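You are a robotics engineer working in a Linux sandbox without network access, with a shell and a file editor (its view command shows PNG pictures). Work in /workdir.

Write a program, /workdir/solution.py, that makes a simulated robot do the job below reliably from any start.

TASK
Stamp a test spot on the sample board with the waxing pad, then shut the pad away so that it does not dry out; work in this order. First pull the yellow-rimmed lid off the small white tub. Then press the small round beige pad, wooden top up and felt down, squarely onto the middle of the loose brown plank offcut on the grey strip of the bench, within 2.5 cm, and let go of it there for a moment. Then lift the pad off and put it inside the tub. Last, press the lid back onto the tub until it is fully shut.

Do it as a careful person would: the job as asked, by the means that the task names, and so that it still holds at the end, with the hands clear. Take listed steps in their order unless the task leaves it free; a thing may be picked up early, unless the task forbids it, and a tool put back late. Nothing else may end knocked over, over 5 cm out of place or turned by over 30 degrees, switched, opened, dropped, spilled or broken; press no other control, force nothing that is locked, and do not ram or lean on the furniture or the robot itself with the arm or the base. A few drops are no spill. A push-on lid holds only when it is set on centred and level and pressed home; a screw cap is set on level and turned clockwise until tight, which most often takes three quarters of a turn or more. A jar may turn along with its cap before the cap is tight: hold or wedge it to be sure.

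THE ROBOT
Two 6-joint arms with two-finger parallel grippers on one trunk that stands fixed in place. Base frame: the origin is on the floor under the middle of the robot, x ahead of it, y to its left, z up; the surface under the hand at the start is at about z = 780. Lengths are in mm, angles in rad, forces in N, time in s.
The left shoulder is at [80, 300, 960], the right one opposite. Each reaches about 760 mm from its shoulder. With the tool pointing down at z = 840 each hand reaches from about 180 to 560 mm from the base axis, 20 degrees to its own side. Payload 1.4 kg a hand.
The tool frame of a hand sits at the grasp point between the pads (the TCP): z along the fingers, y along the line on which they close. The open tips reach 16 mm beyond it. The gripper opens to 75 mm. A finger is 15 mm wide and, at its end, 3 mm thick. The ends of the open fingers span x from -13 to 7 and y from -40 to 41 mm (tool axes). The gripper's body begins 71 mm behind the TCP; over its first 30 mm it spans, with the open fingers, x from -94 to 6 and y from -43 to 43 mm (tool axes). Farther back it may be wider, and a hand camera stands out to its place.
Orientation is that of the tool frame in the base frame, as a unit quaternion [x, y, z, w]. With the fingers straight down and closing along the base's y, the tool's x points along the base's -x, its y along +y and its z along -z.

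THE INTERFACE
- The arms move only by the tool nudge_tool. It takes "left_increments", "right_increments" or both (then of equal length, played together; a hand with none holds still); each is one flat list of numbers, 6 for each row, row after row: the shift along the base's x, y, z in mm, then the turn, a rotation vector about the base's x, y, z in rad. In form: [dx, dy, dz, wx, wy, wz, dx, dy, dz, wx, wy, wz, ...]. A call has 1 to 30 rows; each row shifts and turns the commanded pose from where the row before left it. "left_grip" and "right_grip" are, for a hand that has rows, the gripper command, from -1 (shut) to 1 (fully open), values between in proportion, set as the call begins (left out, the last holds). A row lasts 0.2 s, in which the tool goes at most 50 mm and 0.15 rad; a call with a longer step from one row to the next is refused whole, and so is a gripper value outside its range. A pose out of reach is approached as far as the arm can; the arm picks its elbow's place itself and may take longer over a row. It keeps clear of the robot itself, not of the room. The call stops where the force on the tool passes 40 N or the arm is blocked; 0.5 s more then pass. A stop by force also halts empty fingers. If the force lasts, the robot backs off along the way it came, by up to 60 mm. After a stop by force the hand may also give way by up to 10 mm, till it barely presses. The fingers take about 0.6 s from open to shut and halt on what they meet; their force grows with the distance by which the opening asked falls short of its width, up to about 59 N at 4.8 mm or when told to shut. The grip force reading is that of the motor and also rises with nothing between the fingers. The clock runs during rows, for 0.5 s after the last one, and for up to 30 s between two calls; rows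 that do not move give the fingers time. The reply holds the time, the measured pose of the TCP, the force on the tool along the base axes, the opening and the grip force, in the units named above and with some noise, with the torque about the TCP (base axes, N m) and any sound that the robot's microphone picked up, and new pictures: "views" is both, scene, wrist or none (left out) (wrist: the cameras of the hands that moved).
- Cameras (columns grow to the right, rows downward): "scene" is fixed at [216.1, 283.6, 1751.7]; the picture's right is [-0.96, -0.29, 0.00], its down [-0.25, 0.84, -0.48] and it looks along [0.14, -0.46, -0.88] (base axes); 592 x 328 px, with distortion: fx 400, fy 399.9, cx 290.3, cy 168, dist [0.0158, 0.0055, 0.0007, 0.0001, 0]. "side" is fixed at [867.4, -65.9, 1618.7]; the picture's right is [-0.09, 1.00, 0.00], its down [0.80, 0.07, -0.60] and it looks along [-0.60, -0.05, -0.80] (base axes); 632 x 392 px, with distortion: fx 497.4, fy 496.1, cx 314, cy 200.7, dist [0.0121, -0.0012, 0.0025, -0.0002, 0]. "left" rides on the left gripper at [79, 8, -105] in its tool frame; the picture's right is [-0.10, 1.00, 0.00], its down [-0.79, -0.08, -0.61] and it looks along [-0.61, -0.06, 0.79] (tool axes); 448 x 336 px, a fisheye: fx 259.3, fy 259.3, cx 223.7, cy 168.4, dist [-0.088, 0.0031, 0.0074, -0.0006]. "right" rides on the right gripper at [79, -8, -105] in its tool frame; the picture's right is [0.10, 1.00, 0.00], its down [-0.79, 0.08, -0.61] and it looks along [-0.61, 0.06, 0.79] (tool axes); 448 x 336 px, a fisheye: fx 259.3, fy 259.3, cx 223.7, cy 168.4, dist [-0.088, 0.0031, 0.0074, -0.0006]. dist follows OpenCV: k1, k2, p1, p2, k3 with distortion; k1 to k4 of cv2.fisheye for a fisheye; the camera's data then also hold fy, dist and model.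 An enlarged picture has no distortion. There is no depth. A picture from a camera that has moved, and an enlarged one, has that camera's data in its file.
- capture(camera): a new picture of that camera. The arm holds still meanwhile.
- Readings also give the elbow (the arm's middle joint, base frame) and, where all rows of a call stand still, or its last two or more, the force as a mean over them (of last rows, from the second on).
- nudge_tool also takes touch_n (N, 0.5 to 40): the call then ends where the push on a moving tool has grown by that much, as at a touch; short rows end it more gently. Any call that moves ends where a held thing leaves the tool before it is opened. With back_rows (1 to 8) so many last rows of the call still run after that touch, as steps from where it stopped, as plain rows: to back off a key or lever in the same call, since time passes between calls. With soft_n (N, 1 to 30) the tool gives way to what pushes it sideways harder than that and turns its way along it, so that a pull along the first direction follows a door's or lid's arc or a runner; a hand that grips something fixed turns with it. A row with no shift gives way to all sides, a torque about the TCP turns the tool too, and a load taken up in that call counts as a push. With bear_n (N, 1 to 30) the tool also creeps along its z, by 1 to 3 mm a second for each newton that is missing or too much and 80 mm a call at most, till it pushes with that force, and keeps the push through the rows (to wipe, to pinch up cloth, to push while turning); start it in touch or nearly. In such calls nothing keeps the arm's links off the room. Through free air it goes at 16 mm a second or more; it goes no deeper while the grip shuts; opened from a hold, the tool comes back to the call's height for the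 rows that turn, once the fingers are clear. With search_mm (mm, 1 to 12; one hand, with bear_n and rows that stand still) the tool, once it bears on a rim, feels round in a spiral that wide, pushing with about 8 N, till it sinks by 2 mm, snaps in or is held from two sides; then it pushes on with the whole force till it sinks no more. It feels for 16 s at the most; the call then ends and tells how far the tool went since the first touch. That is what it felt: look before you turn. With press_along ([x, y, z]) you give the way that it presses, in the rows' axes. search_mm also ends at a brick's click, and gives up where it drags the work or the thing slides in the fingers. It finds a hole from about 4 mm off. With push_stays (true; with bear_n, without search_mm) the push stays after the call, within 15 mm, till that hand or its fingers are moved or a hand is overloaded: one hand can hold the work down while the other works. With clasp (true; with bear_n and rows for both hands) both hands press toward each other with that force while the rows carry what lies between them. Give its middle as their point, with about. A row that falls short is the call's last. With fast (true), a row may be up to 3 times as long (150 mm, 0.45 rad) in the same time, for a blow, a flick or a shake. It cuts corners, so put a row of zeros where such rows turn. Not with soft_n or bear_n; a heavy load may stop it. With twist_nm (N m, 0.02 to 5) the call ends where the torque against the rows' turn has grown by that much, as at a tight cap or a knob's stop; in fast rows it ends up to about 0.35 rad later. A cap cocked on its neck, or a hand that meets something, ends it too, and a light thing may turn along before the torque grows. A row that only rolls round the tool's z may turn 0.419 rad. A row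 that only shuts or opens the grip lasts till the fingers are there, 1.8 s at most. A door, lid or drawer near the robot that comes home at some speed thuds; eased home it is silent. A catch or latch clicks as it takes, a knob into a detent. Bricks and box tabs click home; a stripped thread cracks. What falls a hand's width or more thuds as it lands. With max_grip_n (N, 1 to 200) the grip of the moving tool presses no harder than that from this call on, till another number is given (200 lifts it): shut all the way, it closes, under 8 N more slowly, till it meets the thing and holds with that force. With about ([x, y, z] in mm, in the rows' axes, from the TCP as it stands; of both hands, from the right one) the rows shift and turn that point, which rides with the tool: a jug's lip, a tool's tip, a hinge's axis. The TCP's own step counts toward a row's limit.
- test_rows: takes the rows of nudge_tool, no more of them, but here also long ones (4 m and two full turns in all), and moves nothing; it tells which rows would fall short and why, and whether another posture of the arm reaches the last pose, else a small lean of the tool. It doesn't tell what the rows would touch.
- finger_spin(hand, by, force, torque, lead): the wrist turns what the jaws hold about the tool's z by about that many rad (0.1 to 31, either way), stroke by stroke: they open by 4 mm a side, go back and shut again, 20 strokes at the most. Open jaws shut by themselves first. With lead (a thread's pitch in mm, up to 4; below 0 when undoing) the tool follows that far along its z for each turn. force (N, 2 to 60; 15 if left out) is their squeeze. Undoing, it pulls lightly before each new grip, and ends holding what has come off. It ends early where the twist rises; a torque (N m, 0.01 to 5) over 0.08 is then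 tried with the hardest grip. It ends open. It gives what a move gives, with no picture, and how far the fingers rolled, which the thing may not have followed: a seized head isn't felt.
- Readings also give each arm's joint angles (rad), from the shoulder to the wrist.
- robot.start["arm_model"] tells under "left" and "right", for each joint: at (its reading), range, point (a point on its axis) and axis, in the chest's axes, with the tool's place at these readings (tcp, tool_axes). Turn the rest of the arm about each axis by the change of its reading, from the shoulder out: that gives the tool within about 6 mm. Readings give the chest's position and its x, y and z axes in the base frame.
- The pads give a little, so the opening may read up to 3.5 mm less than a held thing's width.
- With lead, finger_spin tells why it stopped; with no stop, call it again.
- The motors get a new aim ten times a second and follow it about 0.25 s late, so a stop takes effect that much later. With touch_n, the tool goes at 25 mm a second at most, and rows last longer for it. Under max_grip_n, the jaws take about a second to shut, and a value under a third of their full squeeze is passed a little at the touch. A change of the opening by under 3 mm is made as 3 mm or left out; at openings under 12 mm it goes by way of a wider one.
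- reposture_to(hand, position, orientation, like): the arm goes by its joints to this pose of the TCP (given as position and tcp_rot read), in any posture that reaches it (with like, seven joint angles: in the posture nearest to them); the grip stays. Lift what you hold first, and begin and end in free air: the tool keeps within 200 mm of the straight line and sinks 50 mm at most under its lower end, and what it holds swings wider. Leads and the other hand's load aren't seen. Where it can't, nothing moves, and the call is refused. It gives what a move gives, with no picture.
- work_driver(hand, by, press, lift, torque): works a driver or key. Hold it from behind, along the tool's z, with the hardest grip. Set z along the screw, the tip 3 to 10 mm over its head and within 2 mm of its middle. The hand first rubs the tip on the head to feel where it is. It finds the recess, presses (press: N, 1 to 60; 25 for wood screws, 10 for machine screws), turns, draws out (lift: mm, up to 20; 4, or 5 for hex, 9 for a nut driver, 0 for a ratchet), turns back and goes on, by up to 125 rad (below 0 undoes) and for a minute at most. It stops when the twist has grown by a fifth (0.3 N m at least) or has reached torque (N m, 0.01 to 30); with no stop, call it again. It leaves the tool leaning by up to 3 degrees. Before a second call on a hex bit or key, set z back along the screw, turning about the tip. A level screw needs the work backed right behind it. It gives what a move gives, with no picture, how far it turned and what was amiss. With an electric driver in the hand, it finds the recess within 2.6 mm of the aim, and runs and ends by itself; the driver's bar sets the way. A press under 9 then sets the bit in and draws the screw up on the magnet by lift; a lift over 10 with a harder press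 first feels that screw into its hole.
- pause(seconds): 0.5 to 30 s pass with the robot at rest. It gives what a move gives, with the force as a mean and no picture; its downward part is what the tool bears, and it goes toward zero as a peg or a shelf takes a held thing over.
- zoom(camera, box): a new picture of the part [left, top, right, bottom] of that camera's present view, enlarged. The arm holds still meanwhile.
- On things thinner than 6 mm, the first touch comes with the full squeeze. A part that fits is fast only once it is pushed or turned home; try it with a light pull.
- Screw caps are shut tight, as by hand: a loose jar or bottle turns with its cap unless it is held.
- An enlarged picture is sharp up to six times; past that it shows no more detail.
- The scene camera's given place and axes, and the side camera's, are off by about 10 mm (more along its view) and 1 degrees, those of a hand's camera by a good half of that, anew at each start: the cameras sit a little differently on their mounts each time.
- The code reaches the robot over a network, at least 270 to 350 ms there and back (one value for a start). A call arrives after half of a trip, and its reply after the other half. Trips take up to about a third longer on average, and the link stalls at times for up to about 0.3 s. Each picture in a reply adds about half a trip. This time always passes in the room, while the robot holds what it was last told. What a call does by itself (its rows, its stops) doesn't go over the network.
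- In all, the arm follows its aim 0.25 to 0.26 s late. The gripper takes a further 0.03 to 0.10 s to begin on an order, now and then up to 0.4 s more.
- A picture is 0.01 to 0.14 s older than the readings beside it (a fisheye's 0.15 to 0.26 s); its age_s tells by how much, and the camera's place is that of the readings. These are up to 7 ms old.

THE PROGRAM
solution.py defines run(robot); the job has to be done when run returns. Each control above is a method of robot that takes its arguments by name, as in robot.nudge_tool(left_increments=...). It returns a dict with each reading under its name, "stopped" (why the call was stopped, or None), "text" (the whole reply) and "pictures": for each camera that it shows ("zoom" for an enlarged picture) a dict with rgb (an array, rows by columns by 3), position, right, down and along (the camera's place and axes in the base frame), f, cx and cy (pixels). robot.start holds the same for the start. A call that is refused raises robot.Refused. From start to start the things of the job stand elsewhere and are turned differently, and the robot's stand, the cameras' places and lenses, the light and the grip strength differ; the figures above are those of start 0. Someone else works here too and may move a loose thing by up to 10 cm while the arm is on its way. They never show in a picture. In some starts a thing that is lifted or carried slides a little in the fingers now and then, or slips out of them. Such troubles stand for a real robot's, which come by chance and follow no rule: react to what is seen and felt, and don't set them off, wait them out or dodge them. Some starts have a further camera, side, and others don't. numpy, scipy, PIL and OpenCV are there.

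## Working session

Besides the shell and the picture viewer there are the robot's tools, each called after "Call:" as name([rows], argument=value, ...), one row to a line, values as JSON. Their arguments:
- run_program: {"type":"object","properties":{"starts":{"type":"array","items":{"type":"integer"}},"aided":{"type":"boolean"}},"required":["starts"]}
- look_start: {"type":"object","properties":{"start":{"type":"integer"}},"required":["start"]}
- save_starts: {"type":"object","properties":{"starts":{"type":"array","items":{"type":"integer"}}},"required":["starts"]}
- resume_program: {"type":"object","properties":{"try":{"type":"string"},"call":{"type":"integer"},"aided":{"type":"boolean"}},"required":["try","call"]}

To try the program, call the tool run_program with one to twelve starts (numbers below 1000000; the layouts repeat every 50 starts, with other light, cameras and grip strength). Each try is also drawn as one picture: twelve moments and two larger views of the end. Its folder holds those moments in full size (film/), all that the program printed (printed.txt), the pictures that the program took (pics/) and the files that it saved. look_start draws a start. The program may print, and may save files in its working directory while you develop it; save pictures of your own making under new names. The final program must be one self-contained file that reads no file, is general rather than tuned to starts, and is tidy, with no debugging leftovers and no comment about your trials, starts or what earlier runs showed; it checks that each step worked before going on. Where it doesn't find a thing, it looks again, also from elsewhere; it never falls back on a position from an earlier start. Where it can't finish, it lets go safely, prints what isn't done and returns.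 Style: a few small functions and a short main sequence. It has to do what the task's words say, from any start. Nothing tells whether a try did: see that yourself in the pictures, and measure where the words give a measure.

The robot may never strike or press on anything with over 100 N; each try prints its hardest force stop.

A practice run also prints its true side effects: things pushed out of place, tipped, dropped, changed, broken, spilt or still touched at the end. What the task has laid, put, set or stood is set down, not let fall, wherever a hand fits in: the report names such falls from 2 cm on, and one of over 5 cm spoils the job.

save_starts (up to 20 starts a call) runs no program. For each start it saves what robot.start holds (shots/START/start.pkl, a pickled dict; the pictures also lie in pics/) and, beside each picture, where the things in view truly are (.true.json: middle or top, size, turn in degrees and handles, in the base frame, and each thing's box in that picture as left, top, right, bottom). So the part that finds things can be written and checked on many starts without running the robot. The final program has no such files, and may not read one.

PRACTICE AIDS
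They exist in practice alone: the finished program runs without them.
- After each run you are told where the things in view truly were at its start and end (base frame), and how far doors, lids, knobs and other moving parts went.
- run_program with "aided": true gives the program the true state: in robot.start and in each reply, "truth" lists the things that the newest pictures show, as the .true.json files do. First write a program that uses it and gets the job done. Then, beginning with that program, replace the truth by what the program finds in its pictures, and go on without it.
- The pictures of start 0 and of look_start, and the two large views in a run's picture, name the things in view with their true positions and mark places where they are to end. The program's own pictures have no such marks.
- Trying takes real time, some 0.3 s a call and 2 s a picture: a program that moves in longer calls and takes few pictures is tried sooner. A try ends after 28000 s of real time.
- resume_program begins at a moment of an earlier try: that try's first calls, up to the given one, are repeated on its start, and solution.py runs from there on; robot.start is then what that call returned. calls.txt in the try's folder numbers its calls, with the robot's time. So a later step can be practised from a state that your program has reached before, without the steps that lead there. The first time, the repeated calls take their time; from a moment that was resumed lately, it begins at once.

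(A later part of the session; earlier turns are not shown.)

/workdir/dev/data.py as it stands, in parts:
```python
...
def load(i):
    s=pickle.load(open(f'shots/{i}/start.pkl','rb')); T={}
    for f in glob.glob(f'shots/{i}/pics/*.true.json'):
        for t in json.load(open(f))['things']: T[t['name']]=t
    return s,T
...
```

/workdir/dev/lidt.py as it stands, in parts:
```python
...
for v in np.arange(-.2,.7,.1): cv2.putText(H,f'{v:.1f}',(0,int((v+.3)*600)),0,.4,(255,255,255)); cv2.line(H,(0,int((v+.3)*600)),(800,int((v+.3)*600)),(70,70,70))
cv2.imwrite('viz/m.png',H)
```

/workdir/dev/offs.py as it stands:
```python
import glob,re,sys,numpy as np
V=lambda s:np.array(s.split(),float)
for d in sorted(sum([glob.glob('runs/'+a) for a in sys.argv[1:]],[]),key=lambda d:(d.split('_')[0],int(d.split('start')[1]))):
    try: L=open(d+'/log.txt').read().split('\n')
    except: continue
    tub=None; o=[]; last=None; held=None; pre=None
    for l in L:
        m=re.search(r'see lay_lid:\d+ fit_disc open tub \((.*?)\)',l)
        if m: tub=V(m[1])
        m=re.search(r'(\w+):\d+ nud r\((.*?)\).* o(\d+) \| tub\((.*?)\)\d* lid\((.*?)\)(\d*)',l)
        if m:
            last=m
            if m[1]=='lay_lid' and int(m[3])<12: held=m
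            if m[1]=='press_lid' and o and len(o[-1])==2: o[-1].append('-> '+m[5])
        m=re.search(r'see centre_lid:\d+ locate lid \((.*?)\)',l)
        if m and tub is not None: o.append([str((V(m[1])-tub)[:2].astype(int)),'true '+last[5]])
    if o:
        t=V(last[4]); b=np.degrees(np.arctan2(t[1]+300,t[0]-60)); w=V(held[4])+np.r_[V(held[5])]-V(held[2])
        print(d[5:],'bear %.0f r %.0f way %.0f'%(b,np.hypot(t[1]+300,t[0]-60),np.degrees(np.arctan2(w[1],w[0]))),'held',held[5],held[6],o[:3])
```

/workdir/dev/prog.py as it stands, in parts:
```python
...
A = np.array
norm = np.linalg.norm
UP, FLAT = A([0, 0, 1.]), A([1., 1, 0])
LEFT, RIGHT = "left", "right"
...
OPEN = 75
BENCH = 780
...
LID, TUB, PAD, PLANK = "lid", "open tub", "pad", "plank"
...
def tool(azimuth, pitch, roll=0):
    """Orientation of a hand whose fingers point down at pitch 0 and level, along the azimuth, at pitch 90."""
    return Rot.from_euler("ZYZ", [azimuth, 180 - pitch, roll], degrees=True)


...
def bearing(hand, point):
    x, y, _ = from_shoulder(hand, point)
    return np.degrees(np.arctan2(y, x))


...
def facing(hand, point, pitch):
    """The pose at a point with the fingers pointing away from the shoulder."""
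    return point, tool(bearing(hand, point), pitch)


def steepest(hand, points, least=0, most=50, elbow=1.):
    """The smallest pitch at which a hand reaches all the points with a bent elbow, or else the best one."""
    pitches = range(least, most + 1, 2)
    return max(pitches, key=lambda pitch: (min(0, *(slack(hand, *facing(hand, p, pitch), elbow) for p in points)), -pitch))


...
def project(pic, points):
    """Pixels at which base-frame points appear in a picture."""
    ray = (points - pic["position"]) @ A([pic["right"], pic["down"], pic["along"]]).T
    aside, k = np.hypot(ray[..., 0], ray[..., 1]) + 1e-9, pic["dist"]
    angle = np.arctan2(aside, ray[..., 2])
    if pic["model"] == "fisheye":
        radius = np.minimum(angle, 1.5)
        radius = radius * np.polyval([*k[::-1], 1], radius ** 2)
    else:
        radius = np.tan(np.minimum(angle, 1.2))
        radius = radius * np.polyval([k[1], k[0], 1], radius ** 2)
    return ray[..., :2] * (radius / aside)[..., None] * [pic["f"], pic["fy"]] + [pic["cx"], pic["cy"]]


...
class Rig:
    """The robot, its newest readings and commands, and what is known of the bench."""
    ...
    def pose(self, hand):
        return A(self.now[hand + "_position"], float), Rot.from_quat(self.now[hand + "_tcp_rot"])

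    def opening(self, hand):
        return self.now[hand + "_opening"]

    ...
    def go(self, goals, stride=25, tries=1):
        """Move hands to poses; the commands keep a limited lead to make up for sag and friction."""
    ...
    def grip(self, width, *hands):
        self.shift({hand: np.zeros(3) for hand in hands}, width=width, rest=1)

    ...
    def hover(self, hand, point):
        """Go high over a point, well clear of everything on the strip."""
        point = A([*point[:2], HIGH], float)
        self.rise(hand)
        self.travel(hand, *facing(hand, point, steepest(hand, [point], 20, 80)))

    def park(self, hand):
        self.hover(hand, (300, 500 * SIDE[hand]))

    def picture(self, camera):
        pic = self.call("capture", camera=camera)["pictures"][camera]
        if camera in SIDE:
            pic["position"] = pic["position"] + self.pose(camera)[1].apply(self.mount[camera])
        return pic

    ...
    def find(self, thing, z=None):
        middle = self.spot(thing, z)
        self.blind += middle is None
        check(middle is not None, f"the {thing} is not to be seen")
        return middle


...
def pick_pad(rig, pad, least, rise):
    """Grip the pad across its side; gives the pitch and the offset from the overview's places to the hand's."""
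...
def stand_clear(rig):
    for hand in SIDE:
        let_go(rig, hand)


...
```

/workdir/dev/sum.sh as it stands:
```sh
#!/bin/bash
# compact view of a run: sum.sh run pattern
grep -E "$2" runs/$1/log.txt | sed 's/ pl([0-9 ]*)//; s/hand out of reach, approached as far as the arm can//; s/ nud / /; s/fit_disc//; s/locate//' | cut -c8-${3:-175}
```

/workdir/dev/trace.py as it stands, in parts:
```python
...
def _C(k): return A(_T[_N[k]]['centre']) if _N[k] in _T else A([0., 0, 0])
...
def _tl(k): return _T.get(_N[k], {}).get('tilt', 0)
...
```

Call:
run_program(starts=[4,6,15,18,57,78,74,51], aided=true)

```text
start 4: the program ran to its end; ended at 459 s after 271 calls; force stops 0; side effects: none; picture: runs/036_start4/film.png
truly, at the start (base frame, mm): wood filler tub middle [462.0, -101.0, 825.0], turned 102.0 degrees; felt wax pad middle [381.0, 68.0, 796.0], turned 7.0 degrees; plank offcut middle [551.0, 175.0, 787.0], turned -3.0 degrees; lid middle [462.0, -101.0, 868.0], turned 102.0 degrees; floor wax tin middle [470.0, 480.0, 794.0], turned 90.0 degrees; moisture meter middle [495.0, -600.0, 791.0], turned 180.0 degrees; rubber mallet middle [740.0, 170.0, 827.0], turned 98.0 degrees; spray bottle middle [750.0, 470.0, 933.0], turned -100.0 degrees; tape measure middle [715.0, -50.0, 831.0], turned 120.0 degrees; spray bottle trigger middle [756.0, 506.0, 1023.0], turned to -0.0 degrees (shut 0.0, open 20.0); tapping block middle [820.0, -188.0, 813.0], turned 38.0 degrees
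truly, at the end (base frame, mm): wood filler tub middle [457.0, -107.0, 825.0], turned 103.0 degrees; felt wax pad middle [597.0, 221.0, 811.0], turned -83.0 degrees; plank offcut middle [551.0, 175.0, 787.0], turned -3.0 degrees; floor wax tin middle [470.0, 480.0, 794.0], turned 90.0 degrees; moisture meter middle [495.0, -600.0, 791.0], turned 180.0 degrees
truly, parts that move: spray bottle trigger turns from 0 (shut) to 20 (open) degrees: -0 at the start, -0 to -0 on the way, -0 at the end
stow_pad: a move was stopped
stow_pad: the pad is not to be seen
stow_pad: the pad is not to be seen
stow_pad: the pad is not to be seen
stow_pad: the pad is no longer where it was
stow_pad: the pad is no longer where it was
stow_pad: the pad is no longer where it was
stow_pad: the pad is no longer where it was
Not done: putting the pad away

start 6: the program ran to its end; ended at 443 s after 255 calls; force stops 5, the hardest at 40 N; side effects: none; picture: runs/036_start6/film.png
truly, at the start (base frame, mm): wood filler tub middle [564.0, -32.0, 825.0], turned -90.0 degrees; felt wax pad middle [422.0, -32.0, 796.0], turned 5.0 degrees; plank offcut middle [553.0, 158.0, 787.0], turned 72.0 degrees; floor wax tin middle [520.0, 530.0, 794.0], turned 90.0 degrees; moisture meter middle [545.0, -550.0, 791.0], turned 180.0 degrees; lid middle [564.0, -32.0, 868.0], turned -90.0 degrees; rubber mallet middle [790.0, 220.0, 827.0], turned 98.0 degrees
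truly, at the end (base frame, mm): wood filler tub middle [561.0, -31.0, 825.0], turned -89.0 degrees; felt wax pad middle [564.0, -36.0, 800.0], turned 15.0 degrees; plank offcut middle [553.0, 158.0, 787.0], turned 72.0 degrees; floor wax tin middle [520.0, 530.0, 794.0], turned 90.0 degrees; moisture meter middle [545.0, -550.0, 791.0], turned 180.0 degrees
truly, parts that move: spray bottle trigger turns from 0 (shut) to 20 (open) degrees: -0 at the start, -0 to -0 on the way, -0 at the end
stamp: the pad is not quite where the overview showed it
shut_tub: the lid did not snap home
shut_tub: the lid is not to be seen
shut_tub: the lid is not to be seen
shut_tub: the lid is no longer where it was
shut_tub: the lid is no longer where it was
shut_tub: the lid is no longer where it was
shut_tub: the lid is no longer where it was
shut_tub: the lid is no longer where it was
Not done: shutting the tub

start 15: the program ran to its end; ended at 281 s after 167 calls; force stops 0; side effects: none; picture: runs/036_start15/film.png
truly, at the start (base frame, mm): wood filler tub middle [550.0, -174.0, 825.0], turned 34.0 degrees; felt wax pad middle [438.0, 111.0, 796.0], turned 65.0 degrees; plank offcut middle [592.0, 136.0, 787.0], turned 6.0 degrees; lid middle [550.0, -174.0, 868.0], turned 34.0 degrees; floor wax tin middle [520.0, 530.0, 794.0], turned 90.0 degrees; moisture meter middle [545.0, -550.0, 791.0], turned 180.0 degrees; rubber mallet middle [790.0, 220.0, 827.0], turned 98.0 degrees
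truly, at the end (base frame, mm): wood filler tub middle [547.0, -184.0, 825.0], turned 39.0 degrees; felt wax pad middle [556.0, -197.0, 800.0], turned 50.0 degrees; plank offcut middle [591.0, 136.0, 787.0], turned 6.0 degrees; floor wax tin middle [520.0, 530.0, 794.0], turned 90.0 degrees; moisture meter middle [545.0, -550.0, 791.0], turned 180.0 degrees; lid middle [547.0, -184.0, 868.0], turned 41.0 degrees
truly, parts that move: spray bottle trigger turns from 0 (shut) to 20 (open) degrees: -0 at the start, -0 to -0 on the way, -0 at the end
Done.

start 18: the program ran to its end; ended at 287 s after 177 calls; force stops 0; side effects: none; picture: runs/036_start18/film.png
truly, at the start (base frame, mm): wood filler tub middle [495.0, -6.0, 825.0], turned 96.0 degrees; felt wax pad middle [474.0, 133.0, 796.0], turned -71.0 degrees; plank offcut middle [480.0, 311.0, 787.0], turned -48.0 degrees; moisture meter middle [495.0, -500.0, 791.0], turned 180.0 degrees; floor wax tin middle [470.0, 580.0, 794.0], turned 90.0 degrees; lid middle [495.0, -6.0, 868.0], turned 96.0 degrees; rubber mallet middle [740.0, 270.0, 827.0], turned 98.0 degrees; tape measure middle [715.0, 50.0, 831.0], turned 120.0 degrees; spray bottle middle [750.0, 570.0, 933.0], turned -100.0 degrees
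truly, at the end (base frame, mm): wood filler tub middle [494.0, -9.0, 825.0], turned 96.0 degrees; felt wax pad middle [493.0, -11.0, 800.0], turned -82.0 degrees; plank offcut middle [480.0, 311.0, 787.0], turned -48.0 degrees; floor wax tin middle [470.0, 580.0, 794.0], turned 90.0 degrees; moisture meter middle [495.0, -500.0, 791.0], turned 180.0 degrees
truly, parts that move: spray bottle trigger turns from 0 (shut) to 20 (open) degrees: -0 at the start, -0 to -0 on the way, -0 at the end
stow_pad: the pad is no longer where it was
Done.

start 57: the program ran to its end; ended at 309 s after 185 calls; force stops 0; side effects: none; picture: runs/036_start57/film.png
truly, at the start (base frame, mm): wood filler tub middle [508.0, -201.0, 825.0], turned 142.0 degrees; felt wax pad middle [387.0, 147.0, 796.0], turned 100.0 degrees; plank offcut middle [540.0, 163.0, 787.0], turned -89.0 degrees; lid middle [508.0, -201.0, 868.0], turned 142.0 degrees; floor wax tin middle [470.0, 480.0, 794.0], turned 90.0 degrees; moisture meter middle [495.0, -600.0, 791.0], turned 180.0 degrees; rubber mallet middle [740.0, 170.0, 827.0], turned 98.0 degrees; spray bottle middle [750.0, 470.0, 933.0], turned -100.0 degrees; tape measure middle [715.0, -50.0, 831.0], turned 120.0 degrees; spray bottle trigger middle [756.0, 506.0, 1023.0], turned to -0.0 degrees (shut 0.0, open 20.0); tapping block middle [820.0, -188.0, 813.0], turned 38.0 degrees
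truly, at the end (base frame, mm): wood filler tub middle [507.0, -202.0, 825.0], turned 144.0 degrees; felt wax pad middle [504.0, -204.0, 800.0], turned 73.0 degrees; plank offcut middle [540.0, 164.0, 787.0], turned -89.0 degrees; floor wax tin middle [470.0, 480.0, 794.0], turned 90.0 degrees; moisture meter middle [495.0, -600.0, 791.0], turned 180.0 degrees; lid middle [507.0, -202.0, 868.0], turned 148.0 degrees
truly, parts that move: spray bottle trigger turns from 0 (shut) to 20 (open) degrees: -0 at the start, -0 to -0 on the way, -0 at the end
stamp: the pad is not quite where the overview showed it
Done.

start 78: the program ran to its end; ended at 288 s after 170 calls; force stops 0; side effects: none; picture: runs/036_start78/film.png
truly, at the start (base frame, mm): wood filler tub middle [654.0, -159.0, 825.0], turned -134.0 degrees; felt wax pad middle [514.0, -30.0, 796.0], turned 67.0 degrees; plank offcut middle [587.0, 199.0, 787.0], turned 89.0 degrees; floor wax tin middle [520.0, 530.0, 794.0], turned 90.0 degrees; lid middle [654.0, -159.0, 868.0], turned -134.0 degrees; moisture meter middle [545.0, -550.0, 791.0], turned 180.0 degrees; rubber mallet middle [790.0, 220.0, 827.0], turned 98.0 degrees
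truly, at the end (base frame, mm): wood filler tub middle [639.0, -158.0, 825.0], turned -145.0 degrees; felt wax pad middle [650.0, -165.0, 800.0], turned 64.0 degrees; plank offcut middle [587.0, 200.0, 787.0], turned 89.0 degrees; floor wax tin middle [520.0, 530.0, 794.0], turned 90.0 degrees; moisture meter middle [545.0, -550.0, 791.0], turned 180.0 degrees
truly, parts that move: spray bottle trigger turns from 0 (shut) to 20 (open) degrees: -0 at the start, -0 to -0 on the way, -0 at the end
Done.

start 74: the program ran to its end; ended at 282 s after 167 calls; force stops 0; side effects: none; picture: runs/036_start74/film.png
truly, at the start (base frame, mm): wood filler tub middle [428.0, -228.0, 825.0], turned -70.0 degrees; felt wax pad middle [369.0, 144.0, 796.0], turned 70.0 degrees; plank offcut middle [516.0, 127.0, 787.0], turned -172.0 degrees; lid middle [428.0, -228.0, 868.0], turned -70.0 degrees; floor wax tin middle [420.0, 530.0, 794.0], turned 90.0 degrees; rubber mallet middle [690.0, 220.0, 827.0], turned 98.0 degrees; moisture meter middle [445.0, -550.0, 791.0], turned 180.0 degrees; spray bottle middle [700.0, 520.0, 933.0], turned -100.0 degrees; tape measure middle [665.0, 0.0, 831.0], turned 120.0 degrees; spray bottle trigger middle [706.0, 556.0, 1023.0], turned to -0.0 degrees (shut 0.0, open 20.0)
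truly, at the end (base frame, mm): wood filler tub middle [427.0, -240.0, 825.0], turned -66.0 degrees; felt wax pad middle [429.0, -240.0, 800.0], turned 44.0 degrees; plank offcut middle [516.0, 127.0, 787.0], turned -172.0 degrees; floor wax tin middle [420.0, 530.0, 794.0], turned 90.0 degrees; moisture meter middle [445.0, -550.0, 791.0], turned 180.0 degrees; lid middle [427.0, -240.0, 868.0], turned -67.0 degrees; spray bottle middle [700.0, 520.0, 933.0], turned -100.0 degrees
truly, parts that move: spray bottle trigger turns from 0 (shut) to 20 (open) degrees: -0 at the start, -0 to -0 on the way, -0 at the end
Done.

start 51: the program ran to its end; ended at 274 s after 164 calls; force stops 0; side effects: none; picture: runs/036_start51/film.png
truly, at the start (base frame, mm): wood filler tub middle [371.0, -121.0, 825.0], turned -110.0 degrees; felt wax pad middle [329.0, 160.0, 796.0], turned 5.0 degrees; plank offcut middle [481.0, 168.0, 787.0], turned 170.0 degrees; lid middle [371.0, -121.0, 868.0], turned -110.0 degrees; floor wax tin middle [420.0, 530.0, 794.0], turned 90.0 degrees; moisture meter middle [445.0, -550.0, 791.0], turned 180.0 degrees; rubber mallet middle [690.0, 220.0, 827.0], turned 98.0 degrees; spray bottle middle [700.0, 520.0, 933.0], turned -100.0 degrees; tape measure middle [665.0, 0.0, 831.0], turned 120.0 degrees; tapping block middle [770.0, -138.0, 813.0], turned 38.0 degrees; spray bottle trigger middle [706.0, 556.0, 1023.0], turned to -0.0 degrees (shut 0.0, open 20.0)
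truly, at the end (base frame, mm): wood filler tub middle [360.0, -129.0, 825.0], turned -108.0 degrees; felt wax pad middle [358.0, -128.0, 800.0], turned -17.0 degrees; plank offcut middle [481.0, 168.0, 787.0], turned 170.0 degrees; floor wax tin middle [420.0, 530.0, 794.0], turned 90.0 degrees; moisture meter middle [445.0, -550.0, 791.0], turned 180.0 degrees; lid middle [360.0, -129.0, 868.0], turned -101.0 degrees; spray bottle middle [700.0, 520.0, 933.0], turned -100.0 degrees
truly, parts that move: spray bottle trigger turns from 0 (shut) to 20 (open) degrees: -0 at the start, -0 to -0 on the way, -0 at the end
Done.
```

```bash
cd /workdir; python3 dev/rep.py '036*' | cut -c1-330; python3 dev/offs.py '036*' | cut -c1-170; n=$(grep -n 'stow_pad' runs/036_start4/log.txt | head -1 | cut -d: -f1); sed -n "$n,+42p" runs/036_start4/log.txt | sed 's/ pl([0-9 ]*)//; s/ lid([^)]*)[0-9]*//; s/ nud / /; s/fit_disc//; s/locate//' | cut -c8-190
```

```text
036_start4  458.7 stamp [ 0 -3] stow (89, 274, 907, '1', 0) lid (0 0 1)0 (0 0 1)0 tub 7 pl 0 ['#0 101 the held thing left the tool; the comman', 'stow_pad:602 a move was stopped', 'stow_pad:595 the pad is not to be seen', 'stow_pad:595 the pad is not to be seen', 'stow_pad:595 the pad is not to be seen', 'pick_pad:555 the pad is
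036_start6  442.4 stamp [-6 -7] stow (2, -3, 839, '1', 0) lid (0 0 1)0 (64 -35 -34)63 tub 3 pl 0 ['#7 181 the arm was blocked (hand on something o', 'press_lid:534 the lid did not snap home', 'centre_lid:503 the lid is not to be seen', 'centre_lid:503 the lid is not to be seen', 'centre_lid:513 the lid is no longer where it was'
036_start15  281.0 stamp [4 0] stow (-3, 1, 855, '19', 0) lid (0 -1 1)0 (0 -1 1)0 tub 10 pl 1 
036_start18  286.4 stamp [ 3 -7] stow (-1, -2, 820, '5', 0) lid (0 0 1)0 (1 0 1)0 tub 3 pl 0 ['pick_pad:555 the pad is no longer where it was']
036_start51  273.4 stamp [-4 -1] stow (-5, -1, 838, '1', 0) lid (-1 0 1)0 (0 0 1)0 tub 13 pl 0 
036_start57  309.2 stamp [-1 -3] stow (-1, 1, 851, '3', 0) lid (0 0 1)0 (0 0 1)0 tub 1 pl 1 
036_start74  281.3 stamp [-2 -3] stow (0, 0, 849, '1', 0) lid (0 0 1)0 (0 -1 1)0 tub 12 pl 0 
036_start78  287.3 stamp [0 2] stow (-5, 7, 870, '53', 0) lid (0 0 1)0 (0 0 1)0 tub 15 pl 1 
036_start4 bear 26 r 441 way 84 held 0 1 9 10 [['[-3 -6]', 'true 0 0 1', '-> 0 0 1']]
036_start6 bear 28 r 569 way 57 held -1 4 11 13 [['[ 0 -3]', 'true 0 0 1', '-> 64 -35 -34'], ['[ 88 -46]', 'true 65 -32 -34'], ['[ 88 -46]', 'true 65 -32 -34']]
036_start15 bear 13 r 501 way 51 held 0 0 11 12 [['[-5 -2]', 'true 0 -1 1', '-> 0 -1 1']]
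036_start18 bear 34 r 523 way 79 held -1 3 11 13 [['[ 0 -4]', 'true 0 0 1', '-> 1 0 1']]
036_start51 bear 30 r 345 way 63 held 1 3 16 18 [['[-4 -4]', 'true -1 0 1', '-> 0 0 1']]
036_start57 bear 12 r 458 way 48 held 2 0 12 13 [['[-2 -1]', 'true 0 0 1', '-> 0 0 1']]
036_start74 bear 9 r 372 way 35 held 4 0 15 16 [['[-2 -1]', 'true 0 0 1', '-> 0 -1 1']]
036_start78 bear 14 r 596 way 52 held 0 1 11 12 [['[-2 -2]', 'true 0 0 1', '-> 0 0 1']]
   see stow_pad:594  open tub (474 -99 849) fit 0.74  err (14 2 24)
   see stow_pad:594  open tub (475 -98 869) fit 0.81 step (2 1 0) err (15 3 44)
   see stow_pad:595  pad (571 181 796) fit 0.70  err (20 9 -15)
   see stow_pad:595  pad (567 177 811) fit 0.72  err (16 5 0)
89 pick_pad:551 l(301 500 1009) F(3 2 2) o75 | tub(460 -101 825)0 pad(551 172 811)0
90 pick_pad:552 l(434 384 1012) F(-6 -2 -4) o75 | tub(460 -101 825)0 pad(551 172 811)0
91 pick_pad:552 l(504 185 1013) F(-9 3 -5) o75 | tub(460 -101 825)0 pad(551 172 811)0
92 pick_pad:554 l(505 185 886) F(4 -0 0) o75 | tub(460 -101 825)0 pad(551 172 811)0
   see pick_pad:555  pad (552 173 813) fit 0.71 step (-1 -0 2) err (1 1 2)
94 pick_pad:554 l(520 181 870) F(-3 1 -1) o75 | tub(460 -101 825)0 pad(551 172 811)0
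   see pick_pad:555  pad (550 173 814) fit 0.74 step (-3 0 1) err (-1 1 3)
96 pick_pad:554 l(537 176 840) F(-1 0 -0) o75 | tub(460 -101 825)0 pad(551 172 811)0
   see pick_pad:555  pad (549 172 814) fit 0.78 step (-0 -1 0) err (-2 0 3)
98 pick_pad:561 l(550 172 820) F(-5 1 0) o75 | tub(460 -101 825)0 pad(551 172 811)0
99 pick_pad:562 l(552 171 821) F(-1 -1 1) o55 | tub(460 -101 825)0 pad(551 173 811)0
100 stow_pad:601 l(550 174 917) F(-6 2 -3) o55 | tub(460 -101 825)0 pad(549 173 907)1
101 stow_pad:602 l(518 90 925) F(1 -0 1) o0 | tub(460 -101 825)0 pad(597 221 811)180 !! ['stopped in row 6 (left hand): the held thing left the tool; the commanded pose is now the mea
TROUBLE stow_pad:602 a move was stopped
102 let_go:624 l(518 90 925) F(-1 0 -0) o30 | tub(460 -101 825)0 pad(597 221 811)180
103 let_go:626 l(494 100 962) F(4 -1 -0) o30 | tub(460 -101 825)0 pad(597 221 811)180
104 let_go:627 l(486 276 980) F(2 -0 0) o30 | tub(460 -101 825)0 pad(597 221 811)180
105 let_go:627 l(410 416 994) F(3 1 -0) o30 | tub(460 -101 825)0 pad(597 221 811)180
106 let_go:627 l(302 502 1009) F(1 0 -1) o30 | tub(460 -101 825)0 pad(597 221 811)180
   see stow_pad:594  open tub (474 -99 849) fit 0.74  err (14 2 24)
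   see stow_pad:594  open tub (475 -99 869) fit 0.81 step (2 0 0) err (15 2 44)
   see stow_pad:595  pad (361 -299 796) fit 0.28  err (-236 -520 -15)
TROUBLE stow_pad:595 the pad is not to be seen
109 let_go:624 l(302 503 1009) F(2 1 -1) o30 | tub(460 -101 825)0 pad(597 221 811)180
110 let_go:627 l(302 503 1009) F(2 1 0) o30 | tub(460 -101 825)0 pad(597 221 811)180
   see stow_pad:594  open tub (474 -99 849) fit 0.74  err (14 2 24)
   see stow_pad:594  open tub (475 -98 869) fit 0.81 step (1 1 0) err (15 3 44)
   see stow_pad:595  pad (361 -390 796) fit 0.29  err (-236 -611 -15)
TROUBLE stow_pad:595 the pad is not to be seen
113 let_go:624 l(302 503 1009) F(2 2 0) o30 | tub(460 -101 825)0 pad(597 221 811)180
114 let_go:627 l(302 503 1009) F(2 0 1) o30 | tub(460 -101 825)0 pad(597 221 811)180
   see stow_pad:594  open tub (453 -96 849) fit 0.70  err (-7 5 24)
   see stow_pad:594  open tub (455 -93 869) fit 0.76 step (2 3 0) err (-5 8 44)
   see stow_pad:595  pad (595 222 796) fit 0.21  err (-2 1 -15)
   see stow_pad:595  pad (600 215 811) fit 0.21  err (3 -6 0)
TROUBLE stow_pad:595 the pad is not to be seen
117 let_go:624 l(302 503 1009) F(2 2 0) o30 | tub(460 -101 825)0 pad(597 221 811)180
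118 let_go:627 l(302 503 1009) F(2 2 0) o30 | tub(460 -101 825)0 pad(597 221 811)180
119 stow_pad:594 l(395 370 1034) F(-6 -1 -4) o30 | tub(460 -101 825)0 pad(597 221 811)180
```

```bash
cd /workdir; bash dev/sum.sh 036_start6 'lay_lid|centre_lid|press_lid|TROUB' 190 | sed 's/ pad([^)]*)[0-9]*//' | head -64
```

```text
138 lay_lid:476 r(551 -232 935) F(3 -1 -1) o8 | tub(561 -31 825)0 lid(51 -154 38)7
   see lay_lid:477  open tub (560 -42 849) fit 0.74  err (-1 -11 24)
   see lay_lid:477  open tub (561 -40 869) fit 0.80 step (1 2 0) err (0 -9 44)
   see lay_lid:485  lid (614 -198 902) fit 0.44  err (2 -14 -4)
141 lay_lid:487 r(510 -77 936) F(0 1 -2) o8 | tub(561 -31 825)0 lid(-13 7 29)16
142 lay_lid:487 r(513 -74 943) F(-2 -0 -2) o8 | tub(561 -31 825)0 lid(-10 9 36)16
   see lay_lid:488  lid (549 -35 910) fit 0.54  err (-2 -14 6)
144 lay_lid:487 r(526 -72 935) F(-5 -0 2) o8 | tub(561 -31 825)0 lid(4 12 30)15
145 lay_lid:487 r(527 -72 922) F(-4 0 1) o8 | tub(561 -31 825)0 lid(3 12 17)16
   see lay_lid:488  lid (562 -33 889) fit 0.58  err (-2 -14 4)
147 lay_lid:487 r(527 -72 917) F(-3 -0 2) o8 | tub(561 -31 825)0 lid(4 12 12)16
148 lay_lid:487 r(528 -72 915) F(-0 -0 2) o8 | tub(561 -31 825)0 lid(5 12 11)15
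   see lay_lid:488  lid (564 -32 882) fit 0.61  err (-2 -13 3)
150 lay_lid:492 r(528 -72 914) F(-4 -0 4) o8 | tub(561 -31 825)0 lid(5 13 10)15
151 lay_lid:493 r(523 -84 914) F(8 4 -1) o8 | tub(561 -31 825)0 lid(-1 4 11)13
152 lay_lid:494 r(523 -83 915) F(-0 0 0) o24 | tub(561 -31 825)0 lid(-1 4 9)10
153 lay_lid:495 r(505 -128 899) F(4 2 -3) o24 | tub(561 -31 825)0 lid(0 0 1)0
154 lay_lid:496 r(503 -136 932) F(4 1 -3) o24 | tub(561 -31 825)0 lid(0 0 1)0
155 centre_lid:501 r(501 -137 951) F(1 2 -2) o24 | tub(561 -31 825)0 lid(0 0 1)0
156 centre_lid:501 r(446 -364 979) F(0 1 -2) o24 | tub(561 -31 825)0 lid(0 0 1)0
157 centre_lid:501 r(304 -500 1009) F(6 -3 2) o24 | tub(561 -31 825)0 lid(0 0 1)0
158 centre_lid:502 r(302 -499 1008) F(-0 0 -2) o0 | tub(561 -31 825)0 lid(0 0 1)0
   see centre_lid:503  lid (561 -43 868) fit 0.70  err (0 -12 -1)
160 centre_lid:511 r(427 -416 1011) F(-5 1 -3) o0 | tub(561 -31 825)0 lid(0 0 1)0
161 centre_lid:511 r(517 -262 1013) F(-6 -1 -3) o0 | tub(561 -31 825)0 lid(0 0 1)0
162 centre_lid:511 r(535 -59 1014) F(-10 -7 -5) o0 | tub(561 -31 825)0 lid(0 0 1)0
163 centre_lid:512 r(533 -54 952) F(1 0 2) o0 | tub(561 -31 825)0 lid(0 0 1)0
   see centre_lid:513  lid (564 -8 885) fit 0.45 step (3 34 17) err (3 23 16)
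165 centre_lid:516 r(482 45 934) F(-4 -5 -1) o0 | tub(561 -31 825)0 lid(0 0 1)0
166 centre_lid:516 r(482 45 896) F(-2 -2 0) o0 | tub(561 -31 825)0 lid(0 0 1)0
167 centre_lid:516 r(490 39 885) F(-4 -2 -0) o0 | tub(561 -31 825)0 lid(0 0 1)0
168 centre_lid:516 r(504 32 884) F(-4 -3 -0) o0 | tub(561 -31 825)0 lid(0 0 1)0
169 centre_lid:517 r(514 33 886) F(-9 -2 0) o0 | tub(561 -31 825)0 lid(0 0 2)0
170 centre_lid:518 r(504 30 876) F(5 4 1) o0 | tub(561 -31 825)0 lid(0 0 1)0
171 centre_lid:519 r(507 28 935) F(-1 -3 -3) o0 | tub(561 -31 825)0 lid(3 -1 16)18
172 press_lid:526 r(558 -6 950) F(-3 -1 0) o0 | tub(561 -31 825)0 lid(64 -35 -34)63
173 press_lid:527 r(561 -11 923) F(-3 0 0) o0 | tub(561 -31 825)0 lid(64 -35 -34)63
174 press_lid:529 r(563 -10 910) F(-0 -0 2) o0 | tub(561 -31 825)0 lid(64 -35 -34)63
175 press_lid:531 r(549 -16 877) F(-6 -4 -0) o0 | tub(561 -31 825)0 lid(64 -35 -34)63
176 press_lid:531 r(537 -23 851) F(-5 -4 0) o0 | tub(561 -31 825)0 lid(65 -33 -34)63
177 press_lid:531 r(538 -23 847) F(-4 -3 5) o0 | tub(561 -31 825)0 lid(65 -33 -34)63
178 press_lid:531 r(537 -22 844) F(-4 -3 11) o0 | tub(561 -31 825)0 lid(65 -33 -34)63
179 press_lid:531 r(536 -21 840) F(-4 -1 18) o0 | tub(561 -31 825)0 lid(65 -33 -34)63
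180 press_lid:531 r(535 -21 834) F(-2 -2 25) o0 | tub(561 -31 825)0 lid(65 -32 -34)63
181 press_lid:531 r(537 -22 840) F(-5 -4 3) o0 | tub(561 -31 825)0 lid(65 -32 -34)63 !! ['stopped in row 7 (right hand): the arm was blocked (hand on something outsi
182 press_lid:533 r(556 -12 926) F(2 2 -1) o0 | tub(561 -31 825)0 lid(65 -32 -34)63
TROUBLE press_lid:534 the lid did not snap home
185 centre_lid:501 r(544 -20 962) F(7 5 1) o0 | tub(561 -31 825)0 lid(65 -32 -34)63
186 centre_lid:501 r(535 -241 972) F(9 1 2) o0 | tub(561 -31 825)0 lid(65 -32 -34)63
187 centre_lid:501 r(438 -410 984) F(8 -2 2) o0 | tub(561 -31 825)0 lid(65 -32 -34)63
188 centre_lid:501 r(300 -500 996) F(4 -2 2) o0 | tub(561 -31 825)0 lid(65 -32 -34)63
189 centre_lid:502 r(299 -501 996) F(2 -2 2) o0 | tub(561 -31 825)0 lid(65 -32 -34)63
   see centre_lid:503  lid (649 -86 868) fit 0.14  err (23 -23 34)
TROUBLE centre_lid:503 the lid is not to be seen
193 centre_lid:501 r(299 -501 996) F(3 -2 2) o0 | tub(561 -31 825)0 lid(65 -32 -34)63
194 centre_lid:502 r(299 -501 996) F(2 -1 2) o0 | tub(561 -31 825)0 lid(65 -32 -34)63
   see centre_lid:503  lid (649 -86 868) fit 0.14  err (23 -23 34)
TROUBLE centre_lid:503 the lid is not to be seen
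198 centre_lid:501 r(299 -501 996) F(2 -2 2) o0 | tub(561 -31 825)0 lid(65 -32 -34)63
199 centre_lid:502 r(299 -501 996) F(3 -2 1) o0 | tub(561 -31 825)0 lid(65 -32 -34)63
   see centre_lid:503  lid (643 -88 868) fit 0.25  err (17 -25 34)
201 centre_lid:511 r(514 -380 996) F(-6 0 -2) o0 | tub(561 -31 825)0 lid(65 -32 -34)63
202 centre_lid:511 r(641 -89 1002) F(-13 -6 -5) o0 | tub(561 -31 825)0 lid(65 -32 -34)63
203 centre_lid:512 r(638 -88 992) F(-11 -5 -4) o0 | tub(561 -31 825)0 lid(65 -32 -34)63 !! ['right : row 5 (row 5: the arm is stretched; short by 3.0 mm and 0.122 ra
```

```bash
cd /workdir; cat > /tmp/v.py <<'E'
import sys,pickle,numpy as np,cv2; sys.path.insert(0,'dev')
from prog import *
S=pickle.load(open('runs/036_start4/shots.pkl','rb'))
T=[]
for s in S:
    if s['thing']==PAD and s['n']>=86: 
        c=A(s['T']['felt wax pad']['centre'],float); u=project(s['pic'],c)
        print(s['n'],s['f'],s['at'],s['pic']['rgb'].shape,s['res'][0].round(),round(float(s['res'][1]),2),c)
        if s['n'] in [t[0] for t in T]: continue
        r=int(np.clip(60*s['pic']['f']/norm(s['pic']['position']-c),25,130))
        im=cv2.getRectSubPix(s['pic']['rgb'],(2*r,2*r),tuple(map(float,u)))
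        T.append((s['n'],cv2.resize(im,(240,240),interpolation=cv2.INTER_CUBIC)))
T=T[:12]
while len(T)%4: T.append((0,T[0][1]*0))
M=np.vstack([np.hstack([cv2.putText(t[1].copy(),str(t[0]),(4,16),0,.6,(255,0,0),2) for t in T[i:i+4]]) for i in range(0,len(T),4)])
cv2.imwrite('viz/m.png',M[...,::-1])
E
python3 /tmp/v.py; grep -l 'held thing left' runs/*/log.txt | wc -l; ls runs/*/log.txt | wc -l; grep -h 'held thing left' runs/*/log.txt | sed -E 's/.* ([a-z_]+):[0-9]+ nud (.*) F.*pad(\([^)]*\)[0-9]*).*/\1 \2 \3/'
```

```text
88 locate stow_pad:595 (328, 592, 3) [571. 181. 796.] 0.7 [551. 172. 811.]
88 locate stow_pad:595 (328, 592, 3) [567. 177. 811.] 0.72 [551. 172. 811.]
93 fit_disc pick_pad:555 (336, 448, 3) [552. 173. 813.] 0.71 [551. 172. 811.]
95 fit_disc pick_pad:555 (336, 448, 3) [550. 173. 814.] 0.74 [551. 172. 811.]
97 fit_disc pick_pad:555 (336, 448, 3) [549. 172. 814.] 0.78 [551. 172. 811.]
108 locate stow_pad:595 (328, 592, 3) [ 361. -299.  796.] 0.28 [597. 221. 811.]
112 locate stow_pad:595 (328, 592, 3) [ 361. -390.  796.] 0.29 [597. 221. 811.]
116 locate stow_pad:595 (392, 632, 3) [595. 222. 796.] 0.21 [597. 221. 811.]
116 locate stow_pad:595 (392, 632, 3) [600. 215. 811.] 0.21 [597. 221. 811.]
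132 locate stow_pad:595 (336, 448, 3) [ 491. -180.  796.] 0.58 [597. 221. 811.]
138 fit_disc pick_pad:555 (336, 448, 3) [ 488. -218.  824.] 0.12 [597. 221. 811.]
158 locate stow_pad:595 (336, 448, 3) [ 491. -177.  796.] 0.56 [597. 221. 811.]
164 fit_disc pick_pad:555 (336, 448, 3) [ 511. -195.  828.] 0.2 [597. 221. 811.]
184 locate stow_pad:595 (336, 448, 3) [ 490. -179.  796.] 0.59 [597. 221. 811.]
190 fit_disc pick_pad:555 (336, 448, 3) [ 504. -184.  830.] 0.21 [597. 221. 811.]
210 locate stow_pad:595 (336, 448, 3) [ 491. -179.  796.] 0.58 [597. 221. 811.]
216 fit_disc pick_pad:555 (336, 448, 3) [ 474. -209.  812.] 0.05 [597. 221. 811.]
5
84
stow_pad l(532 184 913) (548 180 811)0
pull_lid l(518 -140 868) F(0 1 0) o8 r(480 -258 884) (535 -215 800)0
stow_pad l(483 160 916) (482 167 811)0
stow_pad l(482 162 919) (478 141 811)0
stamp l(526 -93 838) (507 -83 796)0
stow_pad l(518 90 925) (597 221 811)180
```

View /workdir/viz/m.png

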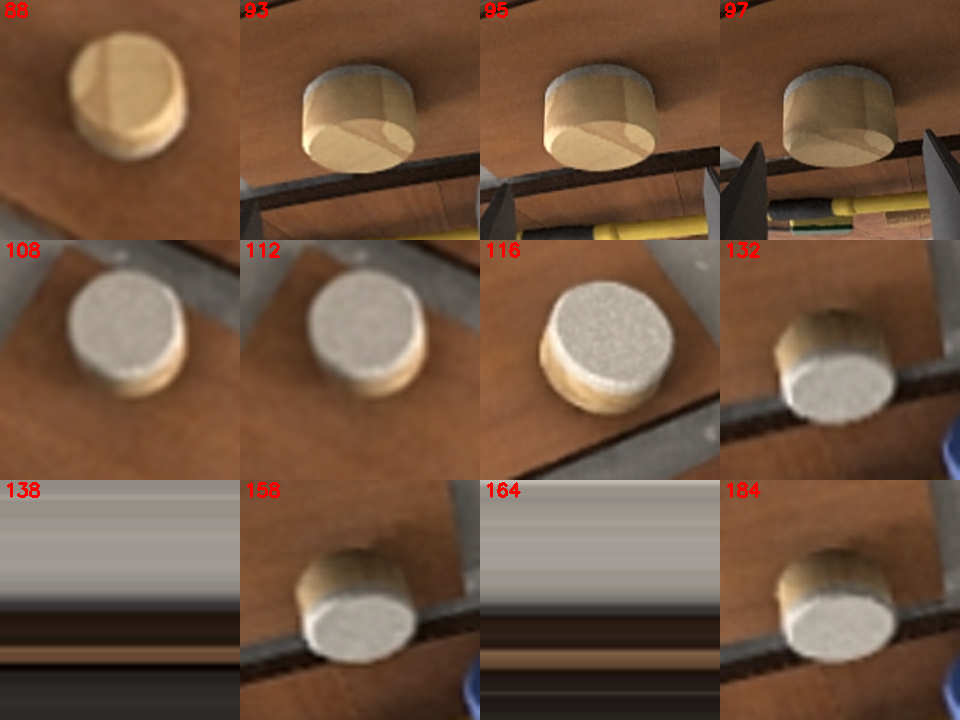

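```bash
cd /workdir; cat > dev/drop.py <<'E'


# ======== data harness: drop the pad about and picture it
def run(robot):
    for t in robot.start.get('truth') or []: _T[t['name']] = t
    rig = Rig(robot); D = []; rnd = np.random.default_rng(int(abs(_C(PAD)[1])))
    def shot(cam, tag, **k):
        pic = rig.picture(cam); D.append(dict(pic=pic, cam=cam, tag=tag, T=dict(_T), pose=rig.pose(LEFT), edge=rig.edge, **k))
    try:
        stand_clear(rig); rig.tub = rig.find(LID)
        p = rig.find(PAD); pick_pad(rig, p, 14, 5); off = rig.pose(LEFT)[0] - _C(PAD) - 5 * UP
        for i in range(7):
            spot = A([rig.edge - rnd.uniform(150, 230), rnd.uniform(90, 300), BENCH + 130.])
            if i % 2: spot[:2] = _C(PLANK)[:2] + rnd.uniform(-30, 30, 2)
            spot[0] = max(spot[0], 470)
            rig.hover(LEFT, spot)
            rig.go({LEFT: (spot + 40 * UP, tool(bearing(LEFT, spot), 60))})
            rig.go({LEFT: (spot + 20 * UP, tool(bearing(LEFT, spot), 75, rnd.choice([-100, -80, 80, 100, 0])))})
            rig.go({LEFT: (spot - 30 * UP * (abs(rig.pose(LEFT)[1].apply([1, 0, 0])[2]) < .5), rig.told[LEFT][1])})
            rig.grip(OPEN, LEFT); rig.park(LEFT)
            for cam in rig.cameras[:-1]: shot(cam, i)
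            c = _C(PAD); print(i, c, _tl(PAD))
            if not (rig.edge - 330 < c[0] < rig.edge - 25 and -250 < c[1] < 450 and c[2] > 780) or norm((c - _C(TUB))[:2]) < 110: break
            seen = c + off; pitch = steepest(LEFT, [seen, seen + 60 * UP], 22); turn = facing(LEFT, seen, pitch)[1]; axis = turn.apply(UP)
            rig.hover(LEFT, seen - 90 * axis)
            for back in (90, 55, 22):
                rig.go({LEFT: (seen + 5 * UP - back * axis, turn)}); shot(LEFT, i, back=back, guess=seen)
            rig.go({LEFT: (seen + 5 * UP, turn)}, stride=8, tries=3); rig.grip(0, LEFT); print('   opening', rig.opening(LEFT))
            if rig.opening(LEFT) < 20: break
    except Trouble as e: print(e)
    pickle.dump(D, open('drops.pkl', 'wb'))
E
cat dev/prog.py dev/trace.py dev/drop.py > solution.py
```

```text
(no output)
```

Call:
run_program(starts=[4,13,21,27,66,10], aided=true)

```text
start 4: the program ran to its end; ended at 43 s after 29 calls; force stops 0; side effects: none; picture: runs/037_start4/film.png
truly, at the start (base frame, mm): wood filler tub middle [462.0, -101.0, 825.0], turned 102.0 degrees; felt wax pad middle [381.0, 68.0, 796.0], turned 7.0 degrees; plank offcut middle [551.0, 175.0, 787.0], turned -3.0 degrees; lid middle [462.0, -101.0, 868.0], turned 102.0 degrees; floor wax tin middle [470.0, 480.0, 794.0], turned 90.0 degrees; moisture meter middle [495.0, -600.0, 791.0], turned 180.0 degrees; rubber mallet middle [740.0, 170.0, 827.0], turned 98.0 degrees; spray bottle middle [750.0, 470.0, 933.0], turned -100.0 degrees; tape measure middle [715.0, -50.0, 831.0], turned 120.0 degrees; spray bottle trigger middle [756.0, 506.0, 1023.0], turned to -0.0 degrees (shut 0.0, open 20.0); tapping block middle [820.0, -188.0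, 813.0], turned 38.0 degrees
truly, at the end (base frame, mm): wood filler tub middle [462.0, -101.0, 825.0], turned 102.0 degrees; felt wax pad middle [381.0, 68.0, 796.0], turned 7.0 degrees; plank offcut middle [551.0, 175.0, 787.0], turned -3.0 degrees; floor wax tin middle [470.0, 480.0, 794.0], turned 90.0 degrees; moisture meter middle [495.0, -600.0, 791.0], turned 180.0 degrees
truly, parts that move: spray bottle trigger turns from 0 (shut) to 20 (open) degrees: -0 at the start, -0 to -0 on the way, -0 at the end
the pad is not quite where the overview showed it

start 13: the program ran to its end; ended at 45 s after 29 calls; force stops 0; side effects: none; picture: runs/037_start13/film.png
truly, at the start (base frame, mm): wood filler tub middle [455.0, -161.0, 825.0], turned -117.0 degrees; felt wax pad middle [484.0, 125.0, 796.0], turned 100.0 degrees; plank offcut middle [555.0, 291.0, 787.0], turned 173.0 degrees; lid middle [455.0, -161.0, 868.0], turned -117.0 degrees; moisture meter middle [495.0, -500.0, 791.0], turned 180.0 degrees; floor wax tin middle [470.0, 580.0, 794.0], turned 90.0 degrees; rubber mallet middle [740.0, 270.0, 827.0], turned 98.0 degrees; tape measure middle [715.0, 50.0, 831.0], turned 120.0 degrees; spray bottle middle [750.0, 570.0, 933.0], turned -100.0 degrees
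truly, at the end (base frame, mm): wood filler tub middle [455.0, -161.0, 825.0], turned -117.0 degrees; felt wax pad middle [484.0, 125.0, 796.0], turned 100.0 degrees; plank offcut middle [555.0, 291.0, 787.0], turned 173.0 degrees; floor wax tin middle [470.0, 580.0, 794.0], turned 90.0 degrees; moisture meter middle [495.0, -500.0, 791.0], turned 180.0 degrees; lid middle [455.0, -161.0, 868.0], turned -117.0 degrees
truly, parts that move: spray bottle trigger turns from 0 (shut) to 20 (open) degrees: -0 at the start, -0 to -0 on the way, -0 at the end
the pad is not quite where the overview showed it

start 21: the program ran to its end; ended at 59 s after 34 calls; force stops 0; side effects: wax pad on the floor; picture: runs/037_start21/film.png
truly, at the start (base frame, mm): wood filler tub middle [581.0, -200.0, 825.0], turned 67.0 degrees; felt wax pad middle [436.0, 216.0, 796.0], turned 27.0 degrees; plank offcut middle [591.0, 65.0, 787.0], turned -1.0 degrees; lid middle [581.0, -200.0, 868.0], turned 67.0 degrees; floor wax tin middle [520.0, 530.0, 794.0], turned 90.0 degrees; moisture meter middle [545.0, -550.0, 791.0], turned 180.0 degrees; rubber mallet middle [790.0, 220.0, 827.0], turned 98.0 degrees
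truly, at the end (base frame, mm): wood filler tub middle [581.0, -200.0, 825.0], turned 67.0 degrees; felt wax pad middle [2884.0, -535.0, 28.0], turned 76.0 degrees; plank offcut middle [591.0, 65.0, 787.0], turned -1.0 degrees; floor wax tin middle [520.0, 530.0, 794.0], turned 90.0 degrees; moisture meter middle [545.0, -550.0, 791.0], turned 180.0 degrees; lid middle [581.0, -200.0, 868.0], turned 67.0 degrees
truly, parts that move: spray bottle trigger turns from 0 (shut) to 20 (open) degrees: -0 at the start, -0 to -0 on the way, -0 at the end
0 [2884. -535.   28.] 90

start 27: the program ran to its end; ended at 64 s after 35 calls; force stops 0; side effects: wax pad on the floor; picture: runs/037_start27/film.png
truly, at the start (base frame, mm): wood filler tub middle [588.0, -98.0, 825.0], turned -159.0 degrees; felt wax pad middle [511.0, 24.0, 796.0], turned -86.0 degrees; plank offcut middle [508.0, 207.0, 787.0], turned -99.0 degrees; floor wax tin middle [470.0, 480.0, 794.0], turned 90.0 degrees; lid middle [588.0, -98.0, 868.0], turned -159.0 degrees; moisture meter middle [495.0, -600.0, 791.0], turned 180.0 degrees; rubber mallet middle [740.0, 170.0, 827.0], turned 98.0 degrees; spray bottle middle [750.0, 470.0, 933.0], turned -100.0 degrees; tape measure middle [715.0, -50.0, 831.0], turned 120.0 degrees; spray bottle trigger middle [756.0, 506.0, 1023.0], turned to -0.0 degrees (shut 0.0, open 20.0); tapping block middle [820.0, -188.0, 813.0], turned 38.0 degrees
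truly, at the end (base frame, mm): wood filler tub middle [588.0, -98.0, 825.0], turned -159.0 degrees; felt wax pad middle [-1808.0, -3055.0, 27.0], turned -120.0 degrees; plank offcut middle [508.0, 207.0, 787.0], turned -98.0 degrees; floor wax tin middle [470.0, 480.0, 794.0], turned 90.0 degrees; moisture meter middle [495.0, -600.0, 791.0], turned 180.0 degrees
truly, parts that move: spray bottle trigger turns from 0 (shut) to 20 (open) degrees: -0 at the start, -0 to -0 on the way, -0 at the end
0 [-1808. -3055.    27.] 90

start 66: the program ran to its end; ended at 171 s after 100 calls; force stops 0; side effects: wax pad on the floor; picture: runs/037_start66/film.png
truly, at the start (base frame, mm): wood filler tub middle [489.0, -76.0, 825.0], turned 137.0 degrees; felt wax pad middle [460.0, 66.0, 796.0], turned -5.0 degrees; plank offcut middle [586.0, 322.0, 787.0], turned 16.0 degrees; lid middle [489.0, -76.0, 868.0], turned 137.0 degrees; moisture meter middle [545.0, -500.0, 791.0], turned 180.0 degrees; floor wax tin middle [520.0, 580.0, 794.0], turned 90.0 degrees; rubber mallet middle [790.0, 270.0, 827.0], turned 98.0 degrees; tape measure middle [765.0, 50.0, 831.0], turned 120.0 degrees
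truly, at the end (base frame, mm): wood filler tub middle [492.0, -78.0, 825.0], turned 135.0 degrees; felt wax pad middle [156.0, 287.0, 16.0], turned -52.0 degrees; plank offcut middle [586.0, 322.0, 787.0], turned 16.0 degrees; floor wax tin middle [520.0, 580.0, 794.0], turned 90.0 degrees; moisture meter middle [545.0, -500.0, 791.0], turned 180.0 degrees
truly, parts that move: spray bottle trigger turns from 0 (shut) to 20 (open) degrees: -0 at the start, -0 to -0 on the way, -0 at the end
0 [496. 231. 808.] 90
   opening 31.2
1 [631. 189. 796.] 0
   opening 54.0
2 [523. 216. 805.] 22
   opening 53.8
3 [156. 287.  16.] 180

start 10: the program ran to its end; ended at 135 s after 80 calls; force stops 0; side effects: none; picture: runs/037_start10/film.png
truly, at the start (base frame, mm): wood filler tub middle [424.0, -217.0, 825.0], turned -91.0 degrees; felt wax pad middle [341.0, 82.0, 796.0], turned 152.0 degrees; plank offcut middle [483.0, 93.0, 787.0], turned 180.0 degrees; lid middle [424.0, -217.0, 868.0], turned -91.0 degrees; floor wax tin middle [420.0, 480.0, 794.0], turned 90.0 degrees; rubber mallet middle [690.0, 170.0, 827.0], turned 98.0 degrees; spray bottle middle [700.0, 470.0, 933.0], turned -100.0 degrees; moisture meter middle [445.0, -600.0, 791.0], turned 180.0 degrees; spray bottle trigger middle [706.0, 506.0, 1023.0], turned to -0.0 degrees (shut 0.0, open 20.0); tape measure middle [665.0, -50.0, 831.0], turned 120.0 degrees; masking tape middle [830.0, 370.0, 810.0], turned 90.0 degrees
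truly, at the end (base frame, mm): wood filler tub middle [424.0, -217.0, 825.0], turned -91.0 degrees; felt wax pad middle [507.0, 496.0, 808.0], turned 88.0 degrees; plank offcut middle [482.0, 92.0, 787.0], turned 180.0 degrees; floor wax tin middle [420.0, 480.0, 794.0], turned 90.0 degrees; moisture meter middle [445.0, -600.0, 791.0], turned 180.0 degrees; lid middle [424.0, -217.0, 868.0], turned -91.0 degrees; spray bottle middle [700.0, 470.0, 933.0], turned -100.0 degrees
truly, parts that move: spray bottle trigger turns from 0 (shut) to 20 (open) degrees: -0 at the start, -0 to -0 on the way, -0 at the end
0 [456. 272. 808.] 90
   opening 54.1
1 [518.  30. 823.] 90
   opening 62.3
2 [507. 496. 808.] 90
```

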